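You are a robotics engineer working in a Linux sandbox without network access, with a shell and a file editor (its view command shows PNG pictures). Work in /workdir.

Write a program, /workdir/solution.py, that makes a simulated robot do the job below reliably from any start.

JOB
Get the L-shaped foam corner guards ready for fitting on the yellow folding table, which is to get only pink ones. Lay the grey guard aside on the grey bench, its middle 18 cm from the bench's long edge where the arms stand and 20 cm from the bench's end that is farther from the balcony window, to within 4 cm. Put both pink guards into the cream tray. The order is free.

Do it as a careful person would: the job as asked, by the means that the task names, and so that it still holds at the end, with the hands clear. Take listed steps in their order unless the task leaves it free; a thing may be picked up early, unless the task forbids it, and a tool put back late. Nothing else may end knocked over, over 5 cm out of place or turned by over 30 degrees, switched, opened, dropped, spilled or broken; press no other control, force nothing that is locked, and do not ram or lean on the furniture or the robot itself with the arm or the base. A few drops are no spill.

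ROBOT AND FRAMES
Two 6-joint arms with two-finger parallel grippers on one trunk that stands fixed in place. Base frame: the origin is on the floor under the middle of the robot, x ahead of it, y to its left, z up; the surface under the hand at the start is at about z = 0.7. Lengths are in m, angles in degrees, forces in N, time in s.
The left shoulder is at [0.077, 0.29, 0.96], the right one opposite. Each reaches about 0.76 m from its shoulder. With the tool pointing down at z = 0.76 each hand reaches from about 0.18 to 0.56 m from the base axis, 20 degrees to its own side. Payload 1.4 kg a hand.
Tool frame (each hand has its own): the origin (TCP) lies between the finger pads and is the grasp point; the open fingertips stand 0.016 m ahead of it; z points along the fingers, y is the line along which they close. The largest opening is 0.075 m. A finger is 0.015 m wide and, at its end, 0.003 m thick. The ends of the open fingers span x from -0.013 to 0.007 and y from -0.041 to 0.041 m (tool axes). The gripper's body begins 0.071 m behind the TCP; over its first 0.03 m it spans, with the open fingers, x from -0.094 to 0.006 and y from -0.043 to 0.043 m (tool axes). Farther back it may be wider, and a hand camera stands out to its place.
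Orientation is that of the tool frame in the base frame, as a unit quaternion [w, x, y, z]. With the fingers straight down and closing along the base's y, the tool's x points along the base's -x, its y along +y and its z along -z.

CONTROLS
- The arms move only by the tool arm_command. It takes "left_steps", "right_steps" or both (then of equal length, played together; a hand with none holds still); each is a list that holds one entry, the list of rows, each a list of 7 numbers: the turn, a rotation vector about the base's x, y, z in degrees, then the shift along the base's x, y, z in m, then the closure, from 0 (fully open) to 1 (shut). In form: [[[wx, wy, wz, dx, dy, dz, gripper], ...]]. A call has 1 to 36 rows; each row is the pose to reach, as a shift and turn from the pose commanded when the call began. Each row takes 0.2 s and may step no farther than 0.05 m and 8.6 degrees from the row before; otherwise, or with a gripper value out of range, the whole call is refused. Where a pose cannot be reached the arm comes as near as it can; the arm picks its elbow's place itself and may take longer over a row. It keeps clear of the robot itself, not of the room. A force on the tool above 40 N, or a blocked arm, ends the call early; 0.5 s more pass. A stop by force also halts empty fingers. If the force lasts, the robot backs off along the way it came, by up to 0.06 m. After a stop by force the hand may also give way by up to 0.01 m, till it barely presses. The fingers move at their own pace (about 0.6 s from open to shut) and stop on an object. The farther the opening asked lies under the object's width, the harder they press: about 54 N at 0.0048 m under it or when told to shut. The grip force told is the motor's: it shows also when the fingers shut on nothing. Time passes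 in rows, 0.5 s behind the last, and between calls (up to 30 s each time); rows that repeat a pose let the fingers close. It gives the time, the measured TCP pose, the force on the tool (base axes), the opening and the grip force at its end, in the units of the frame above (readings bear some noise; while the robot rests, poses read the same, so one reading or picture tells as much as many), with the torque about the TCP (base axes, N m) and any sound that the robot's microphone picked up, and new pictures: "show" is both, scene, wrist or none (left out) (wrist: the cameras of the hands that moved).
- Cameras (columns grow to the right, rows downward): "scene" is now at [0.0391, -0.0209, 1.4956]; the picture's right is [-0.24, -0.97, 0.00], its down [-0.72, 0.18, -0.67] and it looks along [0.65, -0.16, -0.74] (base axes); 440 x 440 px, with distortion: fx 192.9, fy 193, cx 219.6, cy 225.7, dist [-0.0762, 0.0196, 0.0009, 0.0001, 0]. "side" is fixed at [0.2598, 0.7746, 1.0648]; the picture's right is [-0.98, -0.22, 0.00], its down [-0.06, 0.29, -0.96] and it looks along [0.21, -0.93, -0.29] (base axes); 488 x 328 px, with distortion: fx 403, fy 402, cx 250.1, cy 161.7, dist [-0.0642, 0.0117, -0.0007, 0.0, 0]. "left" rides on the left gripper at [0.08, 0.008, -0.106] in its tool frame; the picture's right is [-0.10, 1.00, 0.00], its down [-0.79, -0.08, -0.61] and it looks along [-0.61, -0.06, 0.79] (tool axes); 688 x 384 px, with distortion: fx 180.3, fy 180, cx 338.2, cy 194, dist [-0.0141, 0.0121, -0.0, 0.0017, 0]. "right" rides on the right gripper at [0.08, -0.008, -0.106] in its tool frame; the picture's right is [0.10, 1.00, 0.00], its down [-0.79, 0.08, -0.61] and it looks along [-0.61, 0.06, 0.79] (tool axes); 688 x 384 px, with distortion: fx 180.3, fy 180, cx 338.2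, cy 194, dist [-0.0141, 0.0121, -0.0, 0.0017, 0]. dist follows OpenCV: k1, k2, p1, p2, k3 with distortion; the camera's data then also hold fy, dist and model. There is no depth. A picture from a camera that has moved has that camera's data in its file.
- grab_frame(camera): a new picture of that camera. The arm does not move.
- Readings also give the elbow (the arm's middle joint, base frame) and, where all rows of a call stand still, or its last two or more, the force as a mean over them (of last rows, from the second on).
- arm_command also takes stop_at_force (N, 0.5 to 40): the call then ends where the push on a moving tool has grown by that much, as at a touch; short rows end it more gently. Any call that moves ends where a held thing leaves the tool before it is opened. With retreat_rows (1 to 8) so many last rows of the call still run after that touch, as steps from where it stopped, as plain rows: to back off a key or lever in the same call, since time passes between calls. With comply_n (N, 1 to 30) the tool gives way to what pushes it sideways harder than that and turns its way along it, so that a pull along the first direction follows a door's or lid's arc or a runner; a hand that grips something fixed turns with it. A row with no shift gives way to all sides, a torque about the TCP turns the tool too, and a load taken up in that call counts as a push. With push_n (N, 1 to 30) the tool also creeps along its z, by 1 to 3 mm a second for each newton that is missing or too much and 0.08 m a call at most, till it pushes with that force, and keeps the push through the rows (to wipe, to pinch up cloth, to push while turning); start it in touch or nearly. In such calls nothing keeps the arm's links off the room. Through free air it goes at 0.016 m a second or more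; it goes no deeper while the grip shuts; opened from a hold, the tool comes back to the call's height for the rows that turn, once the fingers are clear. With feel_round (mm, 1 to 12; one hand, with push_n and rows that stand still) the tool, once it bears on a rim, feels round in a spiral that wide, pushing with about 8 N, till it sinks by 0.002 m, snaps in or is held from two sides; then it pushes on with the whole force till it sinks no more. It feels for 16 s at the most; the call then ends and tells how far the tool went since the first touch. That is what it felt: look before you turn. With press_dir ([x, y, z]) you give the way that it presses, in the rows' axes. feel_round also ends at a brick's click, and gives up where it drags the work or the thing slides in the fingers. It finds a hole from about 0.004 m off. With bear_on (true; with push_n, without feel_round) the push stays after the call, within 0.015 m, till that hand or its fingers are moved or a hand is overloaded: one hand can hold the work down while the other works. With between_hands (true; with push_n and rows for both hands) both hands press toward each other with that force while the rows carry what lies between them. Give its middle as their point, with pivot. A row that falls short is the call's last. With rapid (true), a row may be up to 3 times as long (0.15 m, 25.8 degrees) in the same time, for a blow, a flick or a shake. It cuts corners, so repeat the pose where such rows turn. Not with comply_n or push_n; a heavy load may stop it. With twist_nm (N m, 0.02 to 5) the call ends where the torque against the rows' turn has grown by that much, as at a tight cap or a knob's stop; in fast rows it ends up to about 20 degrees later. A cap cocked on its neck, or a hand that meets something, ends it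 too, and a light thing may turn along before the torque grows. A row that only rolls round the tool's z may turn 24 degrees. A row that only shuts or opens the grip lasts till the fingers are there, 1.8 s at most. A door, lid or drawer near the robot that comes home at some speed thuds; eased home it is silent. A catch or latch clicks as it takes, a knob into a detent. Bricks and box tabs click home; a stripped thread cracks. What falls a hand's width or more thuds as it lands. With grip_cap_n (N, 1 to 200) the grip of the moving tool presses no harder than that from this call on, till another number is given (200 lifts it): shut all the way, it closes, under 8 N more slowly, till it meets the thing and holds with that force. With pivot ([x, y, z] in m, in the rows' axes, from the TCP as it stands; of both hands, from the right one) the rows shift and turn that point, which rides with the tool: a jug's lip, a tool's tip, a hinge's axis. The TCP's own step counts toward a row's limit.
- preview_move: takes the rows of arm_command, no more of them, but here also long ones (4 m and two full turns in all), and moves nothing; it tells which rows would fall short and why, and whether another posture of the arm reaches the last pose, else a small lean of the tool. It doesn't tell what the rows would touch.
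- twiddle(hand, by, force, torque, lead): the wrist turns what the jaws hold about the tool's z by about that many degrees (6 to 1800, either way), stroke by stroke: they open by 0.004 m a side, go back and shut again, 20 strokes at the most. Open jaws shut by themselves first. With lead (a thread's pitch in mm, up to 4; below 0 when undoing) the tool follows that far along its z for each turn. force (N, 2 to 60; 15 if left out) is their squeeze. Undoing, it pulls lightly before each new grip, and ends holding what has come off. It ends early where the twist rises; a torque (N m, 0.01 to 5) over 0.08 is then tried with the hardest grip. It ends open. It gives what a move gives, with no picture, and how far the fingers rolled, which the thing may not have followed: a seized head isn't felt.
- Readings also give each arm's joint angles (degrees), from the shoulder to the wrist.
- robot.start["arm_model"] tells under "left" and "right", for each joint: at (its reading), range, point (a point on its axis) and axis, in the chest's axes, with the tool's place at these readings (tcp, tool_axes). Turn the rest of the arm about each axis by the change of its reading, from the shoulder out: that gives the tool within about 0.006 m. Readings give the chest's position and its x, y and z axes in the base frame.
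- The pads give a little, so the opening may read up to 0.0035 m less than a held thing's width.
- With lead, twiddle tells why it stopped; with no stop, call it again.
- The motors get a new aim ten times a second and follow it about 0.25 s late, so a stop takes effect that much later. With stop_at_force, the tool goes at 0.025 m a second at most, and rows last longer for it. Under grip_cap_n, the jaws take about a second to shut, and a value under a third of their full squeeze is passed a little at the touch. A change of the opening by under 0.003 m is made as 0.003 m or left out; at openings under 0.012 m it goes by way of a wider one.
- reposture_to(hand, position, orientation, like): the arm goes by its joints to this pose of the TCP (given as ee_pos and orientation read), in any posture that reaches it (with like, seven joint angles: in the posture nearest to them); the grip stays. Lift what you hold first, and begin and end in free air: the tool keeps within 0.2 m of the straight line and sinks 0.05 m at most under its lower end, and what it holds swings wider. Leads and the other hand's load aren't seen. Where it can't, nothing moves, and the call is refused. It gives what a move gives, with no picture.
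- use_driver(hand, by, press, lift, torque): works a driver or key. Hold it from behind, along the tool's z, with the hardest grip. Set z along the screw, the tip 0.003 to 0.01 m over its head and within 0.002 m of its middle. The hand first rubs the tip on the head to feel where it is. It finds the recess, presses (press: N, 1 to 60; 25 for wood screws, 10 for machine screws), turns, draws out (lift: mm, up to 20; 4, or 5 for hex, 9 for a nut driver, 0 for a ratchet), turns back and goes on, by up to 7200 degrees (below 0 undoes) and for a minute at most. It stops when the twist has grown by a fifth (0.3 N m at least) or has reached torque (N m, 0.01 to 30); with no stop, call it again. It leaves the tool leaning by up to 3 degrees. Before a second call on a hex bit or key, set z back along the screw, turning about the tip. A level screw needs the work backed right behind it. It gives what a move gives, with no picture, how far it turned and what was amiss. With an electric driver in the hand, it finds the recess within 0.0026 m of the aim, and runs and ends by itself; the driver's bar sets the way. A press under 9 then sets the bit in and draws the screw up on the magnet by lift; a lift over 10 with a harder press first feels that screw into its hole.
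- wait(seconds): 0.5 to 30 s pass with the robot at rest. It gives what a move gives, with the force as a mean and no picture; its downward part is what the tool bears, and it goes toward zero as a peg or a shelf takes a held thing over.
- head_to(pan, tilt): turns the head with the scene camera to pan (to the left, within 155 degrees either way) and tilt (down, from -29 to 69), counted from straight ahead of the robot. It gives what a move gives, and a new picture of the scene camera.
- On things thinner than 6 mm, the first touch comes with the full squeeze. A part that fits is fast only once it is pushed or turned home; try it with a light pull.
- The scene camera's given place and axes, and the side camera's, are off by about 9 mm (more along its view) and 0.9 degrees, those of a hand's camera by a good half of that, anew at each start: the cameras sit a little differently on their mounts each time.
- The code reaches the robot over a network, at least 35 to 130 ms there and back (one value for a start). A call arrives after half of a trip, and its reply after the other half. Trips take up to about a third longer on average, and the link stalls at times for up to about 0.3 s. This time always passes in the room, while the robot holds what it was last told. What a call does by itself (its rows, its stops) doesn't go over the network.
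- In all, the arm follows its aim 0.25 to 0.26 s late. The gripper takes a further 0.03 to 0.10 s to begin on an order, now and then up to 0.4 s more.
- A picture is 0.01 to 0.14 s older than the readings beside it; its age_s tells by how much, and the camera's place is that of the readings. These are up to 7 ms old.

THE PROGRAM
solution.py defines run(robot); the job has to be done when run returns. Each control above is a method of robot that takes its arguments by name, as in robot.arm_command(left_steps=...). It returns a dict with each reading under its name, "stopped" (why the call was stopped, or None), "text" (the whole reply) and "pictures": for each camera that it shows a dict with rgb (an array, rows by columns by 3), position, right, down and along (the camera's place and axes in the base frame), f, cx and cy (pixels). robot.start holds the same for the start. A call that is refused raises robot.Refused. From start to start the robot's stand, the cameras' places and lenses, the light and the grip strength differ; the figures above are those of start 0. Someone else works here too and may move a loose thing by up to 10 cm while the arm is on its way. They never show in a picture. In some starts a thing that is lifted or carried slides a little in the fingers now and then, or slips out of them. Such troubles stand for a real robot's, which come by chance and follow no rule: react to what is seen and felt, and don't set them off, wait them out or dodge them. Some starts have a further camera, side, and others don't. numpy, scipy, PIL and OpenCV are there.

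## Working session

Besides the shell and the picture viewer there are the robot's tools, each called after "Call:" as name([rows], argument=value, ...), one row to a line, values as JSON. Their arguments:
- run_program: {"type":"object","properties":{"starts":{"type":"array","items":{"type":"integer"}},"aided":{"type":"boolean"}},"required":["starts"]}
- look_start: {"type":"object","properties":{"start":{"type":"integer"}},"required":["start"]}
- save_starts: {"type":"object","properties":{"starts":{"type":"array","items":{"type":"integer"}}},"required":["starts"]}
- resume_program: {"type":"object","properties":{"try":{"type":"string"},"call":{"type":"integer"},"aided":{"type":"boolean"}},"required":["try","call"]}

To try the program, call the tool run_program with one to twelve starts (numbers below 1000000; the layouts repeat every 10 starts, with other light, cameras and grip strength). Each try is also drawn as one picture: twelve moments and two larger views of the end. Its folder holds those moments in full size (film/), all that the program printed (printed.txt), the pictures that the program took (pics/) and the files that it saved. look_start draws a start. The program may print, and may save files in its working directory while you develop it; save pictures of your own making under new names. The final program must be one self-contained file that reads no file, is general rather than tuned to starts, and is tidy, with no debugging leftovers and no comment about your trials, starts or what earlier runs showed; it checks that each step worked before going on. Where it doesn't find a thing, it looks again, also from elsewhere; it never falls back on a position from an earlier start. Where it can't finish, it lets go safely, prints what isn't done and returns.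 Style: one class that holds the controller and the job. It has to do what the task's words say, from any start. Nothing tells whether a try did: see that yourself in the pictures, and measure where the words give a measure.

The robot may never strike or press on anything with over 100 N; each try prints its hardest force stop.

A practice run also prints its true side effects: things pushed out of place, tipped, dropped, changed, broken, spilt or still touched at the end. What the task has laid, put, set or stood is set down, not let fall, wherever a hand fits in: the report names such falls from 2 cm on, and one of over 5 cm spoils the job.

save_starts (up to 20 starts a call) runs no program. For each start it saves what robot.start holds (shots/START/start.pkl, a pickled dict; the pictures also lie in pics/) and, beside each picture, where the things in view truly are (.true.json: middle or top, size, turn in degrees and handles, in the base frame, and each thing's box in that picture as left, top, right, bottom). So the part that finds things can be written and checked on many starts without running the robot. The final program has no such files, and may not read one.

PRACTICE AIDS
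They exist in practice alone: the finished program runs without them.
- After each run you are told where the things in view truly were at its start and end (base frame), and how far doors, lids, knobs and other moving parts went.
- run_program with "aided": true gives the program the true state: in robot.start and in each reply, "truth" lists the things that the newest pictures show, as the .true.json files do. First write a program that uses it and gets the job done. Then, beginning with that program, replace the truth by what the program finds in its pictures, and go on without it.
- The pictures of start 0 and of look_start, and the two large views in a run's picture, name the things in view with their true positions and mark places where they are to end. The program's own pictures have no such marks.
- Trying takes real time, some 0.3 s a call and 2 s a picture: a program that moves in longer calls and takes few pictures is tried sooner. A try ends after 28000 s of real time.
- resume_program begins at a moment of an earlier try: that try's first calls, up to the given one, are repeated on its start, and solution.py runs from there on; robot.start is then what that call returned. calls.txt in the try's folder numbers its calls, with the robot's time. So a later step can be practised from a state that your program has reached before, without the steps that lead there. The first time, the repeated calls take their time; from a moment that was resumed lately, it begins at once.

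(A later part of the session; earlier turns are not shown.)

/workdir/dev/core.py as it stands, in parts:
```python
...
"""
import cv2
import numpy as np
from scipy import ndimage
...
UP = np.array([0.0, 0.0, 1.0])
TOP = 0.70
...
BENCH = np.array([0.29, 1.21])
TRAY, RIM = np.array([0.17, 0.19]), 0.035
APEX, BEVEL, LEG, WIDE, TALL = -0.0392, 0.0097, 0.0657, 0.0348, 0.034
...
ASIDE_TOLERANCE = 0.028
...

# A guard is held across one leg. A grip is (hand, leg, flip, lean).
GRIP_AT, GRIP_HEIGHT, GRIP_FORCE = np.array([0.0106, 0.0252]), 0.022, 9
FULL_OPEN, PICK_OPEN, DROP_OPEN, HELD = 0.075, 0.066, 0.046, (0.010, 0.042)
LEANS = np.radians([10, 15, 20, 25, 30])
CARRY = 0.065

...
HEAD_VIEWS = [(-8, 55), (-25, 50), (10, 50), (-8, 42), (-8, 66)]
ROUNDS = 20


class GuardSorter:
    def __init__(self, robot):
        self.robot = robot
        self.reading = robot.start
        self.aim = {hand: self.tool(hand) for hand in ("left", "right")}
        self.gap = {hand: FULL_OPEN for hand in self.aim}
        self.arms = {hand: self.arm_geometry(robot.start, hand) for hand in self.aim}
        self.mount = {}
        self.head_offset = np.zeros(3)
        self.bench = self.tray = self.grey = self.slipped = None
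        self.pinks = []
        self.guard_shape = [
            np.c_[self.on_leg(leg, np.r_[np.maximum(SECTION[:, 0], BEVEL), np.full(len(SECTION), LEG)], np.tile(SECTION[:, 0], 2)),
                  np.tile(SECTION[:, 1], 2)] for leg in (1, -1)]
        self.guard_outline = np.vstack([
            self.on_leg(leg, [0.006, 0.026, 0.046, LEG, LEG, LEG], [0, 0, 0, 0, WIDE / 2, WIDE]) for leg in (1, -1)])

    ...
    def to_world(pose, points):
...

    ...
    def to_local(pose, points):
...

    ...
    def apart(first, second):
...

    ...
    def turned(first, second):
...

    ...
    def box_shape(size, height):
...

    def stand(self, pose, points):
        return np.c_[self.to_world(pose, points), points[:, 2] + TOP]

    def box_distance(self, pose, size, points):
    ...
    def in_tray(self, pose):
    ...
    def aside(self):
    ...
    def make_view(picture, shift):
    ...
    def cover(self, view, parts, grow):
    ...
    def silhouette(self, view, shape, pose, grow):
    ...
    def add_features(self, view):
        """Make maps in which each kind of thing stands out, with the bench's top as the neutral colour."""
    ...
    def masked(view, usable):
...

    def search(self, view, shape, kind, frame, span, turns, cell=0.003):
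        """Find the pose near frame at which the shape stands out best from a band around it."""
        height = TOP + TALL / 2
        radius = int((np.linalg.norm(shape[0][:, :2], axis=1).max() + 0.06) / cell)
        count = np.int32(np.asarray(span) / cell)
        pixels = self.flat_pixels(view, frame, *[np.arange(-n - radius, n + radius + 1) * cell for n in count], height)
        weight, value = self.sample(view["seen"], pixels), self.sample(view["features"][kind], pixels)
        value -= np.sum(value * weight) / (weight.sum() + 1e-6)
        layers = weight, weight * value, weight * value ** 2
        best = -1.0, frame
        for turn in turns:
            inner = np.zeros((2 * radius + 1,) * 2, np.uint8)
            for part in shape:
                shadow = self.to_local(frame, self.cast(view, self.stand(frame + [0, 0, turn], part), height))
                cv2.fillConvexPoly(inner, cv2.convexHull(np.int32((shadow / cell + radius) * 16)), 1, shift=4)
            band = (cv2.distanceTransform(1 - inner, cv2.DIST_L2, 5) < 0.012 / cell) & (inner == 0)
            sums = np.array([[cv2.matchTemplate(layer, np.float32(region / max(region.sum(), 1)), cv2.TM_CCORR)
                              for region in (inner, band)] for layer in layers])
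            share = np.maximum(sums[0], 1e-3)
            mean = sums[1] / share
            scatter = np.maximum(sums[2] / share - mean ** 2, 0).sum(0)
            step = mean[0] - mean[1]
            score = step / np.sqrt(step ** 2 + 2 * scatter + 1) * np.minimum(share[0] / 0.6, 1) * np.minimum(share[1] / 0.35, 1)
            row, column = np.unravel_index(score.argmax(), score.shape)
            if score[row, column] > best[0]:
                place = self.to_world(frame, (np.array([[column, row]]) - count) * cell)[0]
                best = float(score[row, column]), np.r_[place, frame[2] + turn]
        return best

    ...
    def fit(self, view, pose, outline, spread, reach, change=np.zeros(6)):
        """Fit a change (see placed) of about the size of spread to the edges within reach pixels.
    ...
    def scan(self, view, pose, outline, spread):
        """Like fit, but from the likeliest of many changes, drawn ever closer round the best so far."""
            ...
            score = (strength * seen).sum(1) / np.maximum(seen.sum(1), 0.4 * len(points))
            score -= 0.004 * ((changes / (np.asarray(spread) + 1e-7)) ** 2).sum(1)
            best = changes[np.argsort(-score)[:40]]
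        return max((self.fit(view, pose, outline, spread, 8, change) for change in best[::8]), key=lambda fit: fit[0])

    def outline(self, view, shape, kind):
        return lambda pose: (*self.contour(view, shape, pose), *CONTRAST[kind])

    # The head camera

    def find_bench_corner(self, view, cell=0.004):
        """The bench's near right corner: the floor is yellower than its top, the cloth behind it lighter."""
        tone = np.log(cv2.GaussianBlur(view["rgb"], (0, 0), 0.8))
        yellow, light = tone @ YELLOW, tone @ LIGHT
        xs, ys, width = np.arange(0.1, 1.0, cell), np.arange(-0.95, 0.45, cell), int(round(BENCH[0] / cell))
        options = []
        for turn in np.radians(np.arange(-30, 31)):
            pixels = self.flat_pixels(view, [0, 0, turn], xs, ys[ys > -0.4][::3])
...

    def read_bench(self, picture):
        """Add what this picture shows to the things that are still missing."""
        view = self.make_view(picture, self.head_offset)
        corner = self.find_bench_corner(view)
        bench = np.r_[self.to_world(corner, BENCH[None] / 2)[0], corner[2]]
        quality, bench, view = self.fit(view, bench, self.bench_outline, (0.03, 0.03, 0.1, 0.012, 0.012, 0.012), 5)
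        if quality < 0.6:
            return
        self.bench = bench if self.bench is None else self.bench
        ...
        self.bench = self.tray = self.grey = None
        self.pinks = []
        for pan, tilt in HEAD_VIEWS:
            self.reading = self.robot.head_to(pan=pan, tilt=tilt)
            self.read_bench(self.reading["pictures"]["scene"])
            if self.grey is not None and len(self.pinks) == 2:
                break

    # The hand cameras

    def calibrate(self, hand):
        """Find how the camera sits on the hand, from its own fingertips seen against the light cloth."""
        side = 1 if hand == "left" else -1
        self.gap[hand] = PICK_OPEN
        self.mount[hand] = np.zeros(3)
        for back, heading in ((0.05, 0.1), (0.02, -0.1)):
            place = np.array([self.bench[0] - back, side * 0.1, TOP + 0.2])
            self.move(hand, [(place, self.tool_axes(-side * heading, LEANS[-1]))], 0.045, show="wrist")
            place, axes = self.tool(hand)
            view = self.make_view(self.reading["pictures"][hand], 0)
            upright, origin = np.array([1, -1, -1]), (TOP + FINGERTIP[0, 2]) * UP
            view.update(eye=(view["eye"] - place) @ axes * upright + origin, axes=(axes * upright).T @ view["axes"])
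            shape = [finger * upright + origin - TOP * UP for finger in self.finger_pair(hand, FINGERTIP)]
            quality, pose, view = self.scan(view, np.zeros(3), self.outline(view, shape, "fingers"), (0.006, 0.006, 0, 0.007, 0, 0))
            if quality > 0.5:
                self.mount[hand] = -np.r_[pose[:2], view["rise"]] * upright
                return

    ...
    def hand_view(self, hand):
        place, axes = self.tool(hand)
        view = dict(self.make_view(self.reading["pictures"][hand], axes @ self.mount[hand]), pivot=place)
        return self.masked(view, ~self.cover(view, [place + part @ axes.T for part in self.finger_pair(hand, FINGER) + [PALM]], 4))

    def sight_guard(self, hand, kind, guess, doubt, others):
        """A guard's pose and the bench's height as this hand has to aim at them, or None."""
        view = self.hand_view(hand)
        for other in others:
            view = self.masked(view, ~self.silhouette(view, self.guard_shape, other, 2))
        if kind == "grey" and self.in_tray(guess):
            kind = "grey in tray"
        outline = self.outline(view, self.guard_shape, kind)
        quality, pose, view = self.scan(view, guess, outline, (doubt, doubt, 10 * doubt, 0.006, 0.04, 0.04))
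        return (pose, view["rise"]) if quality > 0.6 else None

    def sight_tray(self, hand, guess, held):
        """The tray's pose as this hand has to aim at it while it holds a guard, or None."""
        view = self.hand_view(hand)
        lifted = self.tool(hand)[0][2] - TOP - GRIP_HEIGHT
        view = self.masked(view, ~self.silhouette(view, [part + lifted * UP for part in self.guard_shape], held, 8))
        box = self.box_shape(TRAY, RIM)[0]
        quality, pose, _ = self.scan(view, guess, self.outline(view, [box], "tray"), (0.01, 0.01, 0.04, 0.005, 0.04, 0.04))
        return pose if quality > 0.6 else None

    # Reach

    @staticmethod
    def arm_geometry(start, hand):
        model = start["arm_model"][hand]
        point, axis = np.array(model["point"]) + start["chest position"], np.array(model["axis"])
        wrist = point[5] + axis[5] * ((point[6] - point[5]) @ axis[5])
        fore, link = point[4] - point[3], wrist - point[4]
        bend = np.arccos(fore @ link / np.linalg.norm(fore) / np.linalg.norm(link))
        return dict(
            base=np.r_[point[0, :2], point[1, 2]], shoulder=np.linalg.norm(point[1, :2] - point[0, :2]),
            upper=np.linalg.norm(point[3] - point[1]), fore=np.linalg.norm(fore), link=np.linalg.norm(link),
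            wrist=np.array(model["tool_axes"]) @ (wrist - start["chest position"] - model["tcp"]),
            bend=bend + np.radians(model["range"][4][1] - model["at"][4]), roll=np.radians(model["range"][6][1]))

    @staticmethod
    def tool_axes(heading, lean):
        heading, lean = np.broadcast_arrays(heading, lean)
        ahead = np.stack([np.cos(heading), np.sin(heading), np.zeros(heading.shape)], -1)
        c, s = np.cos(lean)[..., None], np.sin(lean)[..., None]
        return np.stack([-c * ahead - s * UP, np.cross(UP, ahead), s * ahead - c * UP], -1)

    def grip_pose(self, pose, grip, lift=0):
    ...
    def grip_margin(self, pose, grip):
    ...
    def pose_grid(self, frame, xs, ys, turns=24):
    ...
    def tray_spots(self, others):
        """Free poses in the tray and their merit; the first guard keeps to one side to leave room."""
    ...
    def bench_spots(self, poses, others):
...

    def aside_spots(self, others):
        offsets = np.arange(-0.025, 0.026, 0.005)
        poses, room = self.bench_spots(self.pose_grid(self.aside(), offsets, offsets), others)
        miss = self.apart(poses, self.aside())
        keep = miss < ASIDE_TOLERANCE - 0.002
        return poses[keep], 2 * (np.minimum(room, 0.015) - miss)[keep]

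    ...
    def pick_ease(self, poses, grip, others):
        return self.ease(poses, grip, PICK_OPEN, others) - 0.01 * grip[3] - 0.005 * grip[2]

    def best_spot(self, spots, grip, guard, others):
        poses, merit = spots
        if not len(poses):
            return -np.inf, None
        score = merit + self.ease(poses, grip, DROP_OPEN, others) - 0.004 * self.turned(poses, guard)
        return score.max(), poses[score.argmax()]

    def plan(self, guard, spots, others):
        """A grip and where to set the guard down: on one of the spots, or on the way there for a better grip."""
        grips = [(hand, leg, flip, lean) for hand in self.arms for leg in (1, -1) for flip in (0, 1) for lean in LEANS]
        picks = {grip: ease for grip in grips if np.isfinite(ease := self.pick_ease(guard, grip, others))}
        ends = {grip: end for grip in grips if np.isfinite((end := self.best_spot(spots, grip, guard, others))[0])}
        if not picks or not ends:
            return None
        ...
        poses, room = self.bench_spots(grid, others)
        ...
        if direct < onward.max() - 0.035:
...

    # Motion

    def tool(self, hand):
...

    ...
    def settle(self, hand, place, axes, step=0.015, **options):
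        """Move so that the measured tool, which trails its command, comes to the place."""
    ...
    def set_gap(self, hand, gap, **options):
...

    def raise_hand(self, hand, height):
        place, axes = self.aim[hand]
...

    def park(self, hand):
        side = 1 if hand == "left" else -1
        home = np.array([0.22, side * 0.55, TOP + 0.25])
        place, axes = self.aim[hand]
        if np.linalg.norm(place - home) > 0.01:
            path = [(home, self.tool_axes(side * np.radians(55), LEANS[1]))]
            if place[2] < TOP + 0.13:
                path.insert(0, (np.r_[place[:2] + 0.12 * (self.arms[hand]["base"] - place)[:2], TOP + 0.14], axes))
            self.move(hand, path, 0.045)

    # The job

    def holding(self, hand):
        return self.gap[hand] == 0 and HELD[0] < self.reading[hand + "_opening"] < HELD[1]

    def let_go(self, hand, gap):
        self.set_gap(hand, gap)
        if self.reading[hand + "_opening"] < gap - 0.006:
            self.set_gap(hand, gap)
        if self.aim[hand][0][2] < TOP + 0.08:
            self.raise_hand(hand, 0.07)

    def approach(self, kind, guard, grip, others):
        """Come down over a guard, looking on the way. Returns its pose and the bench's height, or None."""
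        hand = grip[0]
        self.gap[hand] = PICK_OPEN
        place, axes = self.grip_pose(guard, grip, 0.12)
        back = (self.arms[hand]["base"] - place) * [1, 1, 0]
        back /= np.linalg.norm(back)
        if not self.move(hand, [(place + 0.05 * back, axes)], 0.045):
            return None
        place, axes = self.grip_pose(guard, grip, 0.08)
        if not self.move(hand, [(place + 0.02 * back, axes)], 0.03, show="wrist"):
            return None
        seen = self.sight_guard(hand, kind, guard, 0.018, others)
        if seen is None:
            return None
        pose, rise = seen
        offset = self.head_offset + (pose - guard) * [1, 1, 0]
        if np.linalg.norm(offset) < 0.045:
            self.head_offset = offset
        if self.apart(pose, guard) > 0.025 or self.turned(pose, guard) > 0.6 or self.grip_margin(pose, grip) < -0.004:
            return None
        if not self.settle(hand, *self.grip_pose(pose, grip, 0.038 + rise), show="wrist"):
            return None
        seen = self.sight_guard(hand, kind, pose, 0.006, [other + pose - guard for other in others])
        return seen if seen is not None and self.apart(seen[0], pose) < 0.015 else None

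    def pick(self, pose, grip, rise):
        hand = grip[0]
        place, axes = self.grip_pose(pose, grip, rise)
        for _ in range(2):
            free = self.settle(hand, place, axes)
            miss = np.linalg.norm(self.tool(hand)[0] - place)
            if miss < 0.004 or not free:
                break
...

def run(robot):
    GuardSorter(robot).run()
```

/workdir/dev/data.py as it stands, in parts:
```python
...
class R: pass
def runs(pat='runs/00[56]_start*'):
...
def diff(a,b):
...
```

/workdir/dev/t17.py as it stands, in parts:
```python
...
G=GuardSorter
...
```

View /workdir/view/s.png

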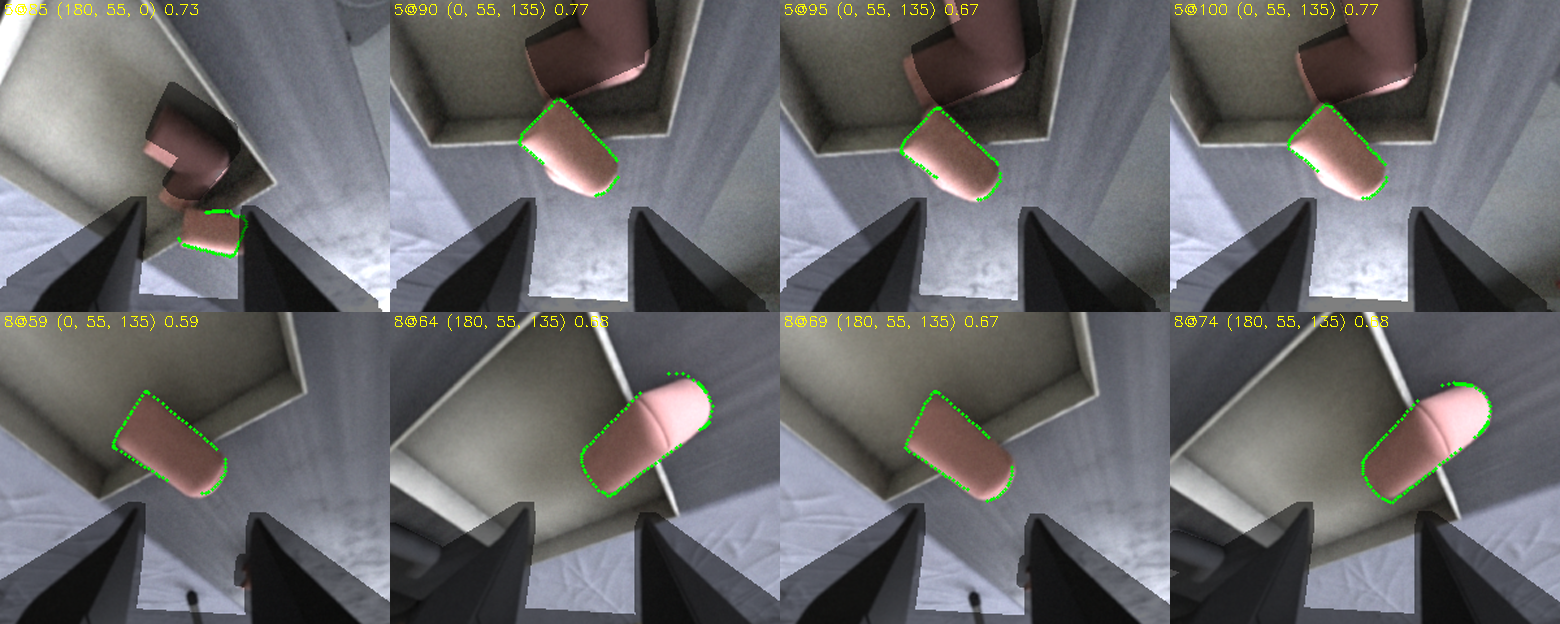

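```bash
cd /workdir && cp dev/core.py dev/core_v1.py && python3 - <<'EOF'
s=open('dev/core.py').read()
def rep(a,b,n=1):
    global s
    assert s.count(a)>=1,a
    if n: assert s.count(a)==n,(a,s.count(a))
    s=s.replace(a,b)
def between(a,b,new):
    global s
    i=s.index(a); k=s.index(b,i)
    s=s[:i]+new+s[k:]

rep('''# A guard is held across one leg. A grip is (hand, leg, flip, lean).''','''# A guard is held across one leg. A grip is (hand, leg, flip, lean); the lean from upright is in degrees.''')
rep('''LEANS = np.radians([10, 15, 20, 25, 30])
''','''LEAN_COST = {10: 0.012, 15: 0.008, 20: 0.003, 25: 0, 30: 0, 35: 0.03, 40: 0.05}
''')
rep('''ROUNDS = 20
''','''HAND_VIEWS = [("right", -0.2), ("right", -0.4), ("left", 0.0), ("left", 0.2)]
AROUND = np.radians(np.arange(0, 360, 15))
ROUNDS = 24
''')
rep('''        self.pinks = []
        self.guard_shape''','''        self.pinks = []
        self.grips = [(hand, leg, flip, lean) for hand in self.arms for leg in (1, -1) for flip in (0, 1) for lean in LEAN_COST]
        self.failed = []
        self.guard_shape''')
rep('''    def stand(self, pose, points):''','''    def tipped_shape(self, over, tilt=0.0, way=0.0):
        """A guard's shape, upside down if over, tilted about the level axis at this heading, resting on the bench."""
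        turn = Rotation.from_rotvec([tilt * np.cos(way), tilt * np.sin(way), 0]) * Rotation.from_rotvec([over * np.pi, 0, 0])
        points = turn.apply(np.vstack(self.guard_shape) - TALL / 2 * UP)
        return np.split(points - points[:, 2].min() * UP, 2)

    def stand(self, pose, points):''')

between('    def read_bench(','    # The hand cameras','''    def find_things(self, quality, bench, view):
        """Add what a view, levelled on the bench's outline, shows to the things that are still missing."""
        if quality < 0.6:
            return
        if self.bench is None:
            self.bench = bench
        view = self.add_features(dict(view, eye=view["eye"] + (self.bench - bench) * [1, 1, 0]))
        bench = np.r_[self.bench[:2], bench[2]]
        dull, tray_shape = self.masked(view, ~view["pink"]), self.box_shape(TRAY, RIM)
        if self.tray is None:
            score, tray = self.spot(dull, tray_shape, "tray", bench, (0.1, 0.5), np.radians(np.arange(-90, 90, 6)))
            if score < 0.55:
                return
            self.tray = tray
        while len(self.pinks) < 2:
            score, pink = self.spot(self.without(view, self.pinks), self.guard_shape, "pink", bench, BENCH / 2 + 0.02, AROUND)
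            if score < 0.45 or any(self.apart(pink, other) < 0.025 for other in self.pinks):
                break
            self.pinks.append(pink)
        if self.grey is None:
            inside = self.masked(dull, self.silhouette(view, tray_shape, self.tray, 0))
            outside = self.masked(dull, self.silhouette(view, self.box_shape(BENCH - 0.015, 0), bench, 0)
                                  & ~self.silhouette(view, tray_shape, self.tray, 2))
            score, grey = max(self.spot(inside, self.guard_shape, "grey in tray", self.tray, TRAY / 2 - 0.015, AROUND),
                              self.spot(outside, self.guard_shape, "grey", bench, BENCH / 2, AROUND), key=lambda found: found[0])
            self.grey = grey if score > 0.55 else None

    def look_with_head(self, pan, tilt):
        self.reading = self.robot.head_to(pan=pan, tilt=tilt)
        view = self.make_view(self.reading["pictures"]["scene"], self.head_offset)
        corner = self.find_bench_corner(view)
        bench = np.r_[self.to_world(corner, BENCH[None] / 2)[0], corner[2]]
        self.find_things(*self.fit(view, bench, self.bench_outline, (0.03, 0.03, 0.1, 0.012, 0.012, 0.012), 5))

    def look_with_hand(self, hand, along):
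        place = np.r_[self.to_world(self.bench, np.array([[-0.04, along]]))[0], TOP + 0.2]
        self.move(hand, [(place, self.tool_axes(self.bench[2], 30))], 0.045, show="wrist")
        self.find_things(*self.scan(self.hand_view(hand), self.bench, self.bench_outline, (0.008, 0.008, 0.04, 0.006, 0.04, 0.04)))
        self.park(hand)

    def survey(self):
        """With both hands out of the way, find everything afresh, from other viewpoints while something is missing."""
        for hand in self.arms:
            self.park(hand)
        self.bench = self.tray = self.grey = None
        self.pinks = []
        for pan, tilt in HEAD_VIEWS:
            if len(self.guards()) < 3:
                self.look_with_head(pan, tilt)
        for hand, along in HAND_VIEWS:
            if len(self.guards()) < 3 and self.bench is not None:
                self.look_with_hand(hand, along)

''')
rep('''    # The head camera
''','''    # Looking over the bench
''')
rep('''    def search(self, view, shape''','''    def without(self, view, guards):
        return self.masked(view, ~self.cover(view, [self.stand(guard, leg) for guard in guards for leg in self.guard_shape], 1))

    def search(self, view, shape''')
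rep("self.tool_axes(-side * heading, LEANS[-1])","self.tool_axes(-side * heading, 30)")
rep("axes @ self.mount[hand])","axes @ self.mount.get(hand, np.zeros(3)))")
between('    def sight_guard(','    # Reach','''    def sight_guard(self, hand, kind, guess, doubt, others):
        """The pose of a guard lying flat and the rise of its grip, as this hand has to aim at them, or None."""
        view = self.without(self.hand_view(hand), others)
        spread = doubt, doubt, 10 * doubt, 0.006, 0.04, 0.04
        fits = [(*self.scan(view, guess, self.outline(view, self.tipped_shape(over), kind), spread), over) for over in (0, 1)]
        quality, pose, view, over = max(fits, key=lambda fit: fit[0])
        return (pose, view["rise"] - 0.004 * over) if quality > 0.55 else None

    def sight_leaning(self, hand, kind, guess, others):
        """Like sight_guard for a guard that leans on something: its upper leg is leg 1 of the pose given back."""
        view = self.add_features(self.without(self.hand_view(hand), others))
        shapes = [self.tipped_shape(over, tilt, way) for over in (0, 1) for tilt in np.radians([25, 55]) for way in AROUND[::3]]
        found = [(*self.search(view, shape, kind, guess, (0.035, 0.035), AROUND), shape) for shape in shapes]
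        fits = [(*self.scan(view, pose, self.outline(view, shape, kind), (0.004, 0.004, 0.1, 0.006, 0.04, 0.04)), shape)
                for _, pose, shape in sorted(found, key=lambda option: -option[0])[:6]]
        quality, pose, view, shape = max(fits, key=lambda fit: fit[0])
        if quality < 0.5:
            return None
        root, tip = max((self.stand(pose, leg).reshape(2, -1, 3).mean(1) for leg in shape), key=lambda ends: ends[1, 2])
        held, turn = 0.25 * root + 0.75 * tip, np.arctan2(tip[1] - root[1], tip[0] - root[0]) - np.pi / 4
        place = held[:2] - self.to_world([0, 0, turn], GRIP_AT[None])[0]
        return np.r_[place, turn], view["rise"] + held[2] - TOP - TALL / 2

    def sight_tray(self, hand, guess, held, others):
        """The tray's pose as this hand has to aim at it while it holds a guard, or None if it is not near the guess."""
        view = self.without(self.hand_view(hand), others)
        lifted = self.tool(hand)[0][2] - TOP - GRIP_HEIGHT
        view = self.masked(view, ~self.silhouette(view, [part + lifted * UP for part in self.guard_shape], held, 8))
        outline = self.outline(view, self.box_shape(TRAY, RIM), "tray")
        fits = [self.scan(view, guess + [x, y, 0], outline, (0.01, 0.01, 0.04, 0.005, 0.04, 0.04))
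                for x in (0, -0.055, 0.055) for y in (0, -0.055, 0.055)]
        quality, pose, _ = fits[0]
        rival = max((fit[0] for fit in fits if self.apart(fit[1], pose) > 0.02), default=0)
        return pose if quality > max(0.6, rival) and self.apart(pose, guess) < 0.022 else None

''')
rep('''        heading, lean = np.broadcast_arrays(heading, lean)
''','''        heading, lean = np.broadcast_arrays(heading, np.radians(lean))
''')
rep('''        return self.ease(poses, grip, PICK_OPEN, others) - 0.01 * grip[3] - 0.005 * grip[2]
''','''        cost = LEAN_COST[grip[3]] + 0.005 * grip[2] + 0.02 * self.failed[1:].count(grip[:2])
        return self.ease(poses, grip, PICK_OPEN, others) - cost
''')
rep('''        score = merit + self.ease(poses, grip, DROP_OPEN, others) - 0.004 * self.turned(poses, guard)
''','''        turn = self.turned(poses, guard)
        score = np.where(turn < 1.9, merit + self.ease(poses, grip, DROP_OPEN, others) - 0.004 * turn, -np.inf)
''')
rep('''    def aside_spots(self''','''    def relay_spots(self, guard, others):
        grid = self.pose_grid(self.bench, np.arange(-0.09, 0.091, 0.015), np.arange(-0.5, 0.5, 0.02), 12)
        poses, room = self.bench_spots(grid, others)
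        return poses, np.minimum(room, 0.04) - 0.02 * self.apart(poses, guard)

    def aside_spots(self''')
between('    def plan(','    # Motion','''    def best_move(self, guard, spots, grips, others):
        """The best way to set a guard on one of the spots with a single grip, as (merit, grip, spot)."""
        moves = [(-np.inf, None, None)]
        for grip in grips:
            ease = self.pick_ease(guard, grip, others)
            if np.isfinite(ease):
                merit, spot = self.best_spot(spots, grip, guard, others)
                moves.append((ease + merit, grip, spot))
        return max(moves, key=lambda move: move[0])

    def plan(self, guard, spots, others):
        """A grip and where to set the guard down: on one of the spots, or on the way there for a better grip."""
        direct = self.best_move(guard, spots, self.grips, others)
        poses, merit = self.relay_spots(guard, others)
        onward = np.max([self.pick_ease(poses, grip, others) + self.best_spot(spots, grip, guard, others)[0] for grip in self.grips], 0)
        if direct[0] < onward.max() - 0.035:
            better = onward > direct[0] + 0.02
            relay = self.best_move(guard, (poses[better], (onward + merit)[better]), self.grips, others)
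            if np.isfinite(relay[0]):
                return relay[1:]
        return direct[1:]

''')
between('    def raise_hand(','    # The job','''    def park(self, hand):
        """Go straight up from among the things, then back to the robot's side."""
        side = 1 if hand == "left" else -1
        home = np.array([0.22, side * 0.55, TOP + 0.25])
        place, axes = self.aim[hand]
        if np.linalg.norm(place - home) < 0.01:
            return
        path = [(home, self.tool_axes(side * np.radians(55), 15))]
        if place[2] < TOP + 0.09:
            self.move(hand, [(np.r_[place[:2], TOP + 0.1], axes)], 0.02)
        if place[2] < TOP + 0.13:
            path.insert(0, (np.r_[place[:2] + 0.12 * (self.arms[hand]["base"] - place)[:2], TOP + 0.14], axes))
        self.move(hand, path, 0.045)

''')
between('    def let_go(','def run(robot)','''    def let_go(self, hand, gap):
        self.set_gap(hand, gap)
        if self.reading[hand + "_opening"] < gap - 0.006:
            self.set_gap(hand, gap)

    def hover(self, guard, grip):
        """Bring the open hand over a guard and take a picture."""
        hand = grip[0]
        self.gap[hand] = PICK_OPEN
        place, axes = self.grip_pose(guard, grip)
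        back = (self.arms[hand]["base"] - place) * [1, 1, 0]
        back /= np.linalg.norm(back)
        return (self.move(hand, [(place + 0.12 * UP + 0.05 * back, axes)], 0.045)
                and self.move(hand, [(place + 0.08 * UP + 0.02 * back, axes)], 0.03, show="wrist"))

    def close_in(self, kind, guard, grip, others):
        """Come down over a guard, looking twice. Gives what sight_guard gives, or None if it is not where expected."""
        hand = grip[0]
        seen = self.sight_guard(hand, kind, guard, 0.018, others)
        if seen is None:
            return None
        pose, rise = seen
        offset = self.head_offset + (pose - guard) * [1, 1, 0]
        if np.linalg.norm(offset) < 0.045:
            self.head_offset = offset
        if self.apart(pose, guard) > (0.045 if self.failed else 0.025) or self.turned(pose, guard) > 0.6:
            return None
        if self.grip_margin(pose, grip) < -0.004 or not self.settle(hand, *self.grip_pose(pose, grip, 0.038 + rise), show="wrist"):
            return None
        seen = self.sight_guard(hand, kind, pose, 0.006, [other + (pose - guard) * [1, 1, 0] for other in others])
        return seen if seen is not None and self.apart(seen[0], pose) < 0.015 else None

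    def pick(self, pose, grip, rise):
        hand = grip[0]
        place, axes = self.grip_pose(pose, grip, rise)
        for _ in range(2):
            free = self.settle(hand, place, axes)
            miss = np.linalg.norm(self.tool(hand)[0] - place)
            if miss < 0.004 or not free:
                break
        if free and miss < 0.01:
            self.set_gap(hand, 0, grip_cap_n=GRIP_FORCE)
        if not self.holding(hand):
            self.let_go(hand, PICK_OPEN)
        return self.holding(hand)

    def carry(self, pose, grip, rise, **options):
        hand = grip[0]
        return self.holding(hand) and self.move(hand, [self.grip_pose(pose, grip, CARRY + rise)], 0.025, **options) and self.holding(hand)

    def set_down(self, pose, grip, rise):
        """Lower the guard and let go; True if it stayed in the fingers all the way down."""
        hand = grip[0]
        level = TOP + GRIP_HEIGHT + rise
        for lift in (0.04, 0, 0):
            if self.holding(hand) and self.tool(hand)[0][2] > level + lift + 0.004:
                self.settle(hand, *self.grip_pose(pose, grip, lift + rise))
        arrived = self.holding(hand) and self.tool(hand)[0][2] < level + 0.015
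        self.let_go(hand, DROP_OPEN)
        return arrived

    def aim_into_tray(self, hand, spot, shift, others):
        """Where to lower a guard held over its spot in the tray, or None if the tray has to be found anew."""
        tray = self.sight_tray(hand, self.tray + shift, spot + shift, [other + shift for other in others])
        if tray is None:
            return spot + shift if len(self.failed) > 1 else None
        return np.r_[self.to_world(tray, self.to_local(self.tray, spot[None, :2]))[0], spot[2] + tray[2] - self.tray[2]]

    def lay_flat(self, hand, kind, guess, others):
        """Lift a guard off whatever it leans on and lay it on the open bench."""
        seen = self.sight_leaning(hand, kind, guess, others)
        if seen is None:
            return
        pose, rise = seen
        grips = [grip for grip in self.grips if grip[:2] == (hand, 1)]
        _, grip, spot = self.best_move(pose, self.relay_spots(pose, others), grips, others)
        if grip and self.hover(pose, grip) and self.settle(hand, *self.grip_pose(pose, grip, 0.038 + rise)) and self.pick(pose, grip, rise):
            self.set_down(spot if self.carry(pose, grip, rise) and self.carry(spot, grip, rise) else pose, grip, 0.6 * rise)

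    def transfer(self, kind, guard, grip, spot, others):
        """Move one guard; True if it was set down on the spot. Whatever goes amiss, the hand ends empty."""
        hand = grip[0]
        if hand not in self.mount:
            self.calibrate(hand)
        if not self.hover(guard, grip):
            return False
        look = "grey in tray" if kind == "grey" and self.box_distance(self.tray, TRAY, guard[:2]) < 0.015 else kind
        seen = self.close_in(look, guard, grip, others)
        if seen is None:
            if self.failed:
                self.lay_flat(hand, look, guard, others)
            return False
        pose, rise = seen
        if not self.pick(pose, grip, rise):
            return False
        shift, into_tray, target = (pose - guard) * [1, 1, 0], self.in_tray(spot), None
        if self.carry(pose, grip, rise) and self.carry(spot + shift, grip, rise, show="wrist" if into_tray else "none"):
            target = self.aim_into_tray(hand, spot, shift, others) if into_tray else spot + shift
        if target is None:
            self.carry(pose, grip, rise)
        self.slipped = None if self.set_down(pose if target is None else target, grip, rise) else (kind, others)
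        return target is not None and not self.slipped

    def guards(self):
        return self.pinks + ([] if self.grey is None else [self.grey])

    def open_moves(self):
        """The guards that are not in their places, as (kind, pose), the next to be moved first."""
        moves = [("pink", pink) for pink in sorted(self.pinks, key=lambda pink: self.apart(pink, self.tray)) if not self.in_tray(pink)]
        if self.grey is not None and self.apart(self.grey, self.aside()) > ASIDE_TOLERANCE:
            moves.insert(0, ("grey", self.grey))
        return moves

    def next_move(self):
        """Plan the next move. A guard that slipped is taken up again; after many failures another guard goes first."""
        moves = self.open_moves()
        if self.slipped:
            kind, untouched = self.slipped
            fallen = [guard for guard in self.guards() if (guard is self.grey) == (kind == "grey")]
            fallen.sort(key=lambda guard: -min((self.apart(guard, other) for other in untouched), default=0))
            moves = [(kind, guard) for guard in fallen[:1]] + [move for move in moves if not fallen or move[1] is not fallen[0]]
        if len(self.failed) >= 6:
            moves.reverse()
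        for kind, guard in moves:
            others = [other for other in self.guards() if other is not guard]
            grip, spot = self.plan(guard, self.aside_spots(others) if kind == "grey" else self.tray_spots(others), others)
            if grip:
                return kind, guard, grip, spot, others
        return None

    def work(self):
        self.survey()
        for _ in range(ROUNDS):
            move = None if self.tray is None else self.next_move()
            if move is None:
                break
            self.failed = [] if self.transfer(*move) else self.failed + [move[2][:2]]
            self.survey()

    def give_up(self):
        """Set down what a hand still holds, right below it, and draw the hands back."""
        for hand, (place, axes) in self.aim.items():
            if self.gap[hand] == 0:
                self.move(hand, [(np.r_[place[:2], TOP + GRIP_HEIGHT], axes)], 0.015)
                self.let_go(hand, DROP_OPEN)
            self.park(hand)

    def report(self):
        if self.tray is None:
            print("Not done: the bench or the tray was not found.")
            return
        problems = [f"the {kind} guard at {np.round(guard[:2], 2)} is not in its place" for kind, guard in self.open_moves()]
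        problems += ["the grey guard was not found"] * (self.grey is None) + ["a pink guard was not found"] * (2 - len(self.pinks))
        problems += ["a guard that slipped was not set down anew"] * bool(self.slipped)
        print("Not done: " + "; ".join(problems) + "." if problems else "Done: the grey guard lies aside and both pink guards are in the tray.")

    def run(self):
        try:
            self.work()
        except self.robot.Refused as refusal:
            print("A move was refused:", refusal)
            with suppress(self.robot.Refused):
                self.give_up()
        self.report()


''')
rep('''import cv2
''','''from contextlib import suppress

import cv2
''')
open('dev/core.py','w').write(s)
EOF
cat > dev/t25.py <<'EOF'
from t17 import *
rng=np.random.default_rng(0)
print('tray check')
for pat in ('runs/010*','runs/009*'):
  for d,L in runs(pat):
    E=pickle.load(open(d+'/events.pkl','rb')); r=R(); r.start=L[0][1]; j=G(r); out=''
    for i,(name,st,a,res) in enumerate(E):
        if name!='sight_tray': continue
        tr=next(e for e in E[i:] if e[0]=='transfer'); shift=a[1]-st['tray']; others=[o+shift for o in tr[2][4]]
        j.mount=st['mount']; j.tray=st['tray']; j.bench=st['bench']; j.reading=L[st['n']][1]
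        t0=time.time(); p=j.sight_tray(*a,others); out+=f' || {None if p is None else diff(p,res)} {time.time()-t0:.1f}s:'
        for k in range(3 if '010' in pat else 0):
            an=rng.uniform(0,6.28); sh=rng.uniform(0.03,0.1); dd=np.array([sh*np.cos(an),sh*np.sin(an),0])
            p=j.sight_tray(a[0],a[1]+dd,a[2],others)
            out+=f' {sh*100:.0f}cm '+('rej' if p is None else f'ACC m{j.apart(p,res)*1000:.0f}')
    print(d[14:],out,flush=True)
print(np.degrees(j.arms['left']['roll']))
EOF
python3 dev/t25.py > /tmp/t25.txt 2>&1 &
cat > dev/t26.py <<'EOF'
from t17 import *
print('hand views as a second viewpoint')
inner_ft=G.find_things; inner_spot=G.spot; sc=[]
def spot(self,*a):
    r=inner_spot(self,*a); sc.append(f'{a[2]} {r[0]:.2f}'); return r
G.spot=spot
for d,L in runs('runs/010*'):
    E=pickle.load(open(d+'/events.pkl','rb')); r=R(); r.start=L[0][1]; j=G(r)
    for i,(tag,rep,_) in enumerate(L):
        if not tag.startswith('calibrate'): continue
        st=next(e[1] for e in E if e[0]=='transfer' and e[1]['n']==i-1); h=[h for h in ('left','right') if h in rep['pictures']][0]
        j.mount={}; j.bench=st['bench']; j.tray=st['tray']; j.grey=None; j.pinks=[]; j.reading=rep; sc.clear()
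        q,b,v=j.scan(j.hand_view(h),j.bench,j.bench_outline,(0.008,0.008,0.04,0.006,0.04,0.04)); j.find_things(1,b,v)
        print(d[14:],h[0],f'{q:.2f}',diff(b,j.bench),'grey',None if j.grey is None else diff(j.grey,st['grey']),[min((diff(p,t) for t in st['pinks']),key=lambda e:np.hypot(*e[:2])) for p in j.pinks],sc,flush=True)
EOF
python3 dev/t26.py | sed 's/array//g' | cut -c1-220; wait; cat /tmp/t25.txt
```

```text
hand views as a second viewpoint
13 r 0.83 [ 0.9 -3.4 -4. ] grey [-12.3 -12.5  -2.9] [([-1.4, -7.8, -0. ]), ([ 7.9,  0. , -4. ])] ['pink 0.82', 'pink 0.75', 'grey in tray 0.76', 'grey 0.37']
13 l 0.68 [-1.9 -0.8  0.1] grey None [([ 0.9, -2. ,  1.9]), ([1.1, 5.4, 1.2])] ['pink 0.81', 'pink 0.65', 'grey in tray 0.23', 'grey 0.52']
14 r 0.70 [-0.6 -0.8 -0.9] grey [-1.3  1.6  2.2] [([-4. ,  3.9,  2.7]), ([-0.1, 13. , -1. ])] ['pink 0.79', 'pink 0.72', 'grey in tray 0.74', 'grey 0.35']
14 l 0.63 [0.5 0.7 1.9] grey [18.   1.4  1.2] [([4.7, 4. , 4. ]), ([ 4.3, 13.3,  3.5])] ['pink 0.83', 'pink 0.52', 'grey in tray 0.25', 'grey 0.62']
15 r 0.72 [ 8.2 -2.3 -3.8] grey [-7.4 23.6 -3.5] [([ 4.8, 24.7, -1.7]), ([13.6, 27.9, -2.4])] ['pink 0.79', 'pink 0.71', 'grey in tray 0.73', 'grey 0.43']
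15 l 0.71 [ 1.1 -2.1 -1.8] grey None [([ 0.8,  9.8, -1. ]), ([ 3.2, 20.9, -3.9])] ['pink 0.83', 'pink 0.56', 'grey in tray 0.22', 'grey 0.50']
16 r 0.70 [ 1.8 -2.9 -4.6] grey [-4.4  2.9 -3.5] [([ 9. ,  1.7, -4.1]), ([19.8,  6.3, -4.1])] ['pink 0.80', 'pink 0.73', 'grey in tray 0.73', 'grey 0.28']
16 l 0.75 [ 4.2 -1.1  0.4] grey [  1.4 -11.6   1.3] [([-6.3, -2.1, -1. ]), ([  1.3, -10.4,  78.9])] ['pink 0.69', 'pink 0.52', 'grey in tray 0.29', 'grey 0.59']
17 r 0.74 [-0.9 -4.5 -3.6] grey [-11.2  10.7  -0.1] [([-1.1, 25.6, -3.9]), ([14.3, 56.2,  2.8])] ['pink 0.60', 'pink 0.55', 'grey in tray 0.76', 'grey 0.28']
17 l 0.71 [-4.1 -2.7 -0.3] grey [12.4 80.6  2.3] [([ 2.9, 25.5,  3.2]), ([ 2.1, 40.3,  4. ])] ['pink 0.84', 'pink 0.59', 'grey in tray 0.28', 'grey 0.64']
18 r 0.74 [ 0.7 -0.6 -0. ] grey [ 2.6 14.7  0.5] [([-1.6, 11.2,  3.9]), ([-3.5, 16.5,  2.2])] ['pink 0.80', 'pink 0.71', 'grey in tray 0.76', 'grey 0.39']
18 l 0.77 [-1.6 -3.2 -1.6] grey [ 5.3 58.2  4.6] [([-0.2,  5.2, -1.2]), ([ 0.2, 15.5, -4.1])] ['pink 0.84', 'pink 0.51', 'grey in tray 0.20', 'grey 0.59']
19 r 0.69 [10.  -3.4 -6.3] grey [-10.6   3.7  -5.5] [([ 9.5,  5.1, -5.9]), ([24.8,  6.4, -4.9])] ['pink 0.81', 'pink 0.74', 'grey in tray 0.75', 'grey 0.40']
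19 l 0.79 [ 2.3 -1.6 -3.6] grey [-24.4 -13.5  -3.5] [([ -1.6, -17. ,  -4.6]), ([  9.8, -18.4,  -3.5])] ['pink 0.83', 'pink 0.69', 'grey in tray 0.36', 'grey 0.60']
20 r 0.70 [-3.2  1.7  3.8] grey [13.4 -0.9  1.2] [([-0.9, -8.9,  4.2]), ([-10. , -15.4,   5.2])] ['pink 0.81', 'pink 0.72', 'grey in tray 0.74', 'grey 0.32']
20 l 0.71 [16.  -0.7  0.6] grey [  6.4 -14.1  -0.7] [([ 1.4, -6.4, -0.8]), ([ 1.1, -2.4,  1.2])] ['pink 0.82', 'pink 0.67', 'grey in tray 0.29', 'grey 0.58']
21 r 0.75 [3.6 1.3 0.4] grey [-0.   8.4 -0.5] [([-4.1,  9.9,  1.6]), ([-4.7, 13.4, -1. ])] ['pink 0.80', 'pink 0.72', 'grey in tray 0.74', 'grey 0.32']
21 l 0.63 [ 2.7 -0.2 -1.7] grey [ -3.3 -16.4  10.5] [([  2.8, -13.2,  -3.5]), ([  7.6, -15.6,  -1.7])] ['pink 0.83', 'pink 0.69', 'grey in tray 0.29', 'grey 0.61']
22 r 0.64 [-4.8 -1.3 -0.6] grey [  3.8 -15.4  -2.2] [([  3.3, -23.4,  -3.9]), ([  4.3, -30.7,  -2.5])] ['pink 0.74', 'pink 0.74', 'grey in tray 0.77', 'grey 0.45']
22 l 0.72 [ 1.2 -1.5 -3.1] grey [-18.5 -11.9  -3.7] [([  0.9, -11.6,  -2. ]), ([  8.7, -10.7,  -1.3])] ['pink 0.82', 'pink 0.68', 'grey in tray 0.32', 'grey 0.63']
23 r 0.78 [ 3.4 -3.3 -5.4] grey [-12.2   9.3  -6.7] [([ 2. , 16.3, -4.9]), ([17.5, 42.1,  0.5])] ['pink 0.76', 'pink 0.64', 'grey in tray 0.71', 'grey 0.38']
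23 l 0.67 [-4.8 -3.9 -3.6] grey None [([ 5.1, 23.9,  2.5])] ['pink 0.84', 'pink 0.44', 'grey in tray 0.25', 'grey 0.46']
24 r 0.60 [-1.8  1.4  1.6] grey [ 3.8 18.9  0.3] [([ 0.7, 13. , -0.9]), ([-2.7,  0.5, -4.3])] ['pink 0.80', 'pink 0.71', 'grey in tray 0.74', 'grey 0.43']
24 l 0.65 [-4.3 -2.7 -3.3] grey None [([ 6.2, 13.4, -1.8]), ([10.8, 20.4,  1.6])] ['pink 0.82', 'pink 0.61', 'grey in tray 0.25', 'grey 0.49']
tray check
13  || [0. 0. 0.] 1.8s: 5cm rej 3cm rej 9cm rej || [ 5.5 -3.5 -1.8] 2.1s: 8cm rej 10cm rej 3cm rej
14  || [0. 0. 0.] 1.9s: 3cm rej 4cm rej 7cm rej || [0. 0. 0.] 1.8s: 6cm rej 4cm rej 8cm rej
15  || [0. 0. 0.] 1.6s: 6cm rej 10cm rej 8cm rej || [0. 0. 0.] 1.6s: 6cm rej 8cm rej 5cm rej
16  || [0. 0. 0.] 1.5s: 9cm rej 6cm rej 5cm rej || None 1.9s: 5cm rej 9cm rej 7cm ACC m65
17  || [0. 0. 0.] 1.9s: 9cm rej 5cm rej 3cm rej || [0. 0. 0.] 2.0s: 4cm rej 9cm rej 3cm ACC m14
18  || [0. 0. 0.] 2.0s: 4cm rej 7cm rej 8cm rej || [0. 0. 0.] 1.8s: 10cm rej 4cm rej 9cm rej
19  || [0. 0. 0.] 2.0s: 10cm rej 6cm rej 10cm rej || None 2.0s: 6cm rej 6cm rej 9cm rej
20  || [0. 0. 0.] 1.8s: 8cm rej 10cm rej 8cm rej || [ 0. -0.  0.] 1.9s: 10cm rej 9cm rej 10cm rej
21  || [0. 0. 0.] 1.9s: 10cm rej 9cm rej 5cm rej || [0. 0. 0.] 2.1s: 9cm rej 7cm rej 10cm rej
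22  || [0. 0. 0.] 1.9s: 8cm rej 3cm rej 3cm rej || [0. 0. 0.] 1.9s: 7cm rej 3cm rej 3cm rej
23  || [0. 0. 0.] 1.9s: 6cm rej 7cm rej 5cm rej || [0. 0. 0.] 1.5s: 5cm rej 5cm rej 7cm rej
24  || [0. 0. 0.] 1.6s: 7cm rej 6cm rej 7cm rej || [-0.  0. -0.] 1.9s: 6cm rej 7cm rej 4cm rej
1  || [0. 0. 0.] 1.8s: || [0. 0. 0.] 1.7s:
2  || [0. 0. 0.] 1.7s: || [0. 0. 0.] 1.7s:
3  || [0. 0. 0.] 1.8s: || [0. 0. 0.] 1.9s:
4  || [0. 0. 0.] 1.9s: || [0. 0. 0.] 1.9s:
5  || [0. 0. 0.] 1.9s: || [ 0.1  0.  -0. ] 1.8s:
6  || [0. 0. 0.] 1.8s: || [0. 0. 0.] 1.8s:
7  || [0. 0. 0.] 1.9s: || [0. 0. 0.] 1.9s:
8  || [0. 0. 0.] 1.9s: || [0. 0. 0.] 1.9s:
9  || [0. 0. 0.] 2.0s: || [0. 0. 0.] 1.9s:
10  || [0. 0. 0.] 1.8s: || [-0.  0. -0.] 1.9s:
11  || [0. 0. 0.] 1.9s: || [ 0. -0.  0.] 2.0s:
12  || [0. 0. 0.] 1.8s: || [0. 0. 0.] 1.8s:
118.00000000000001
```

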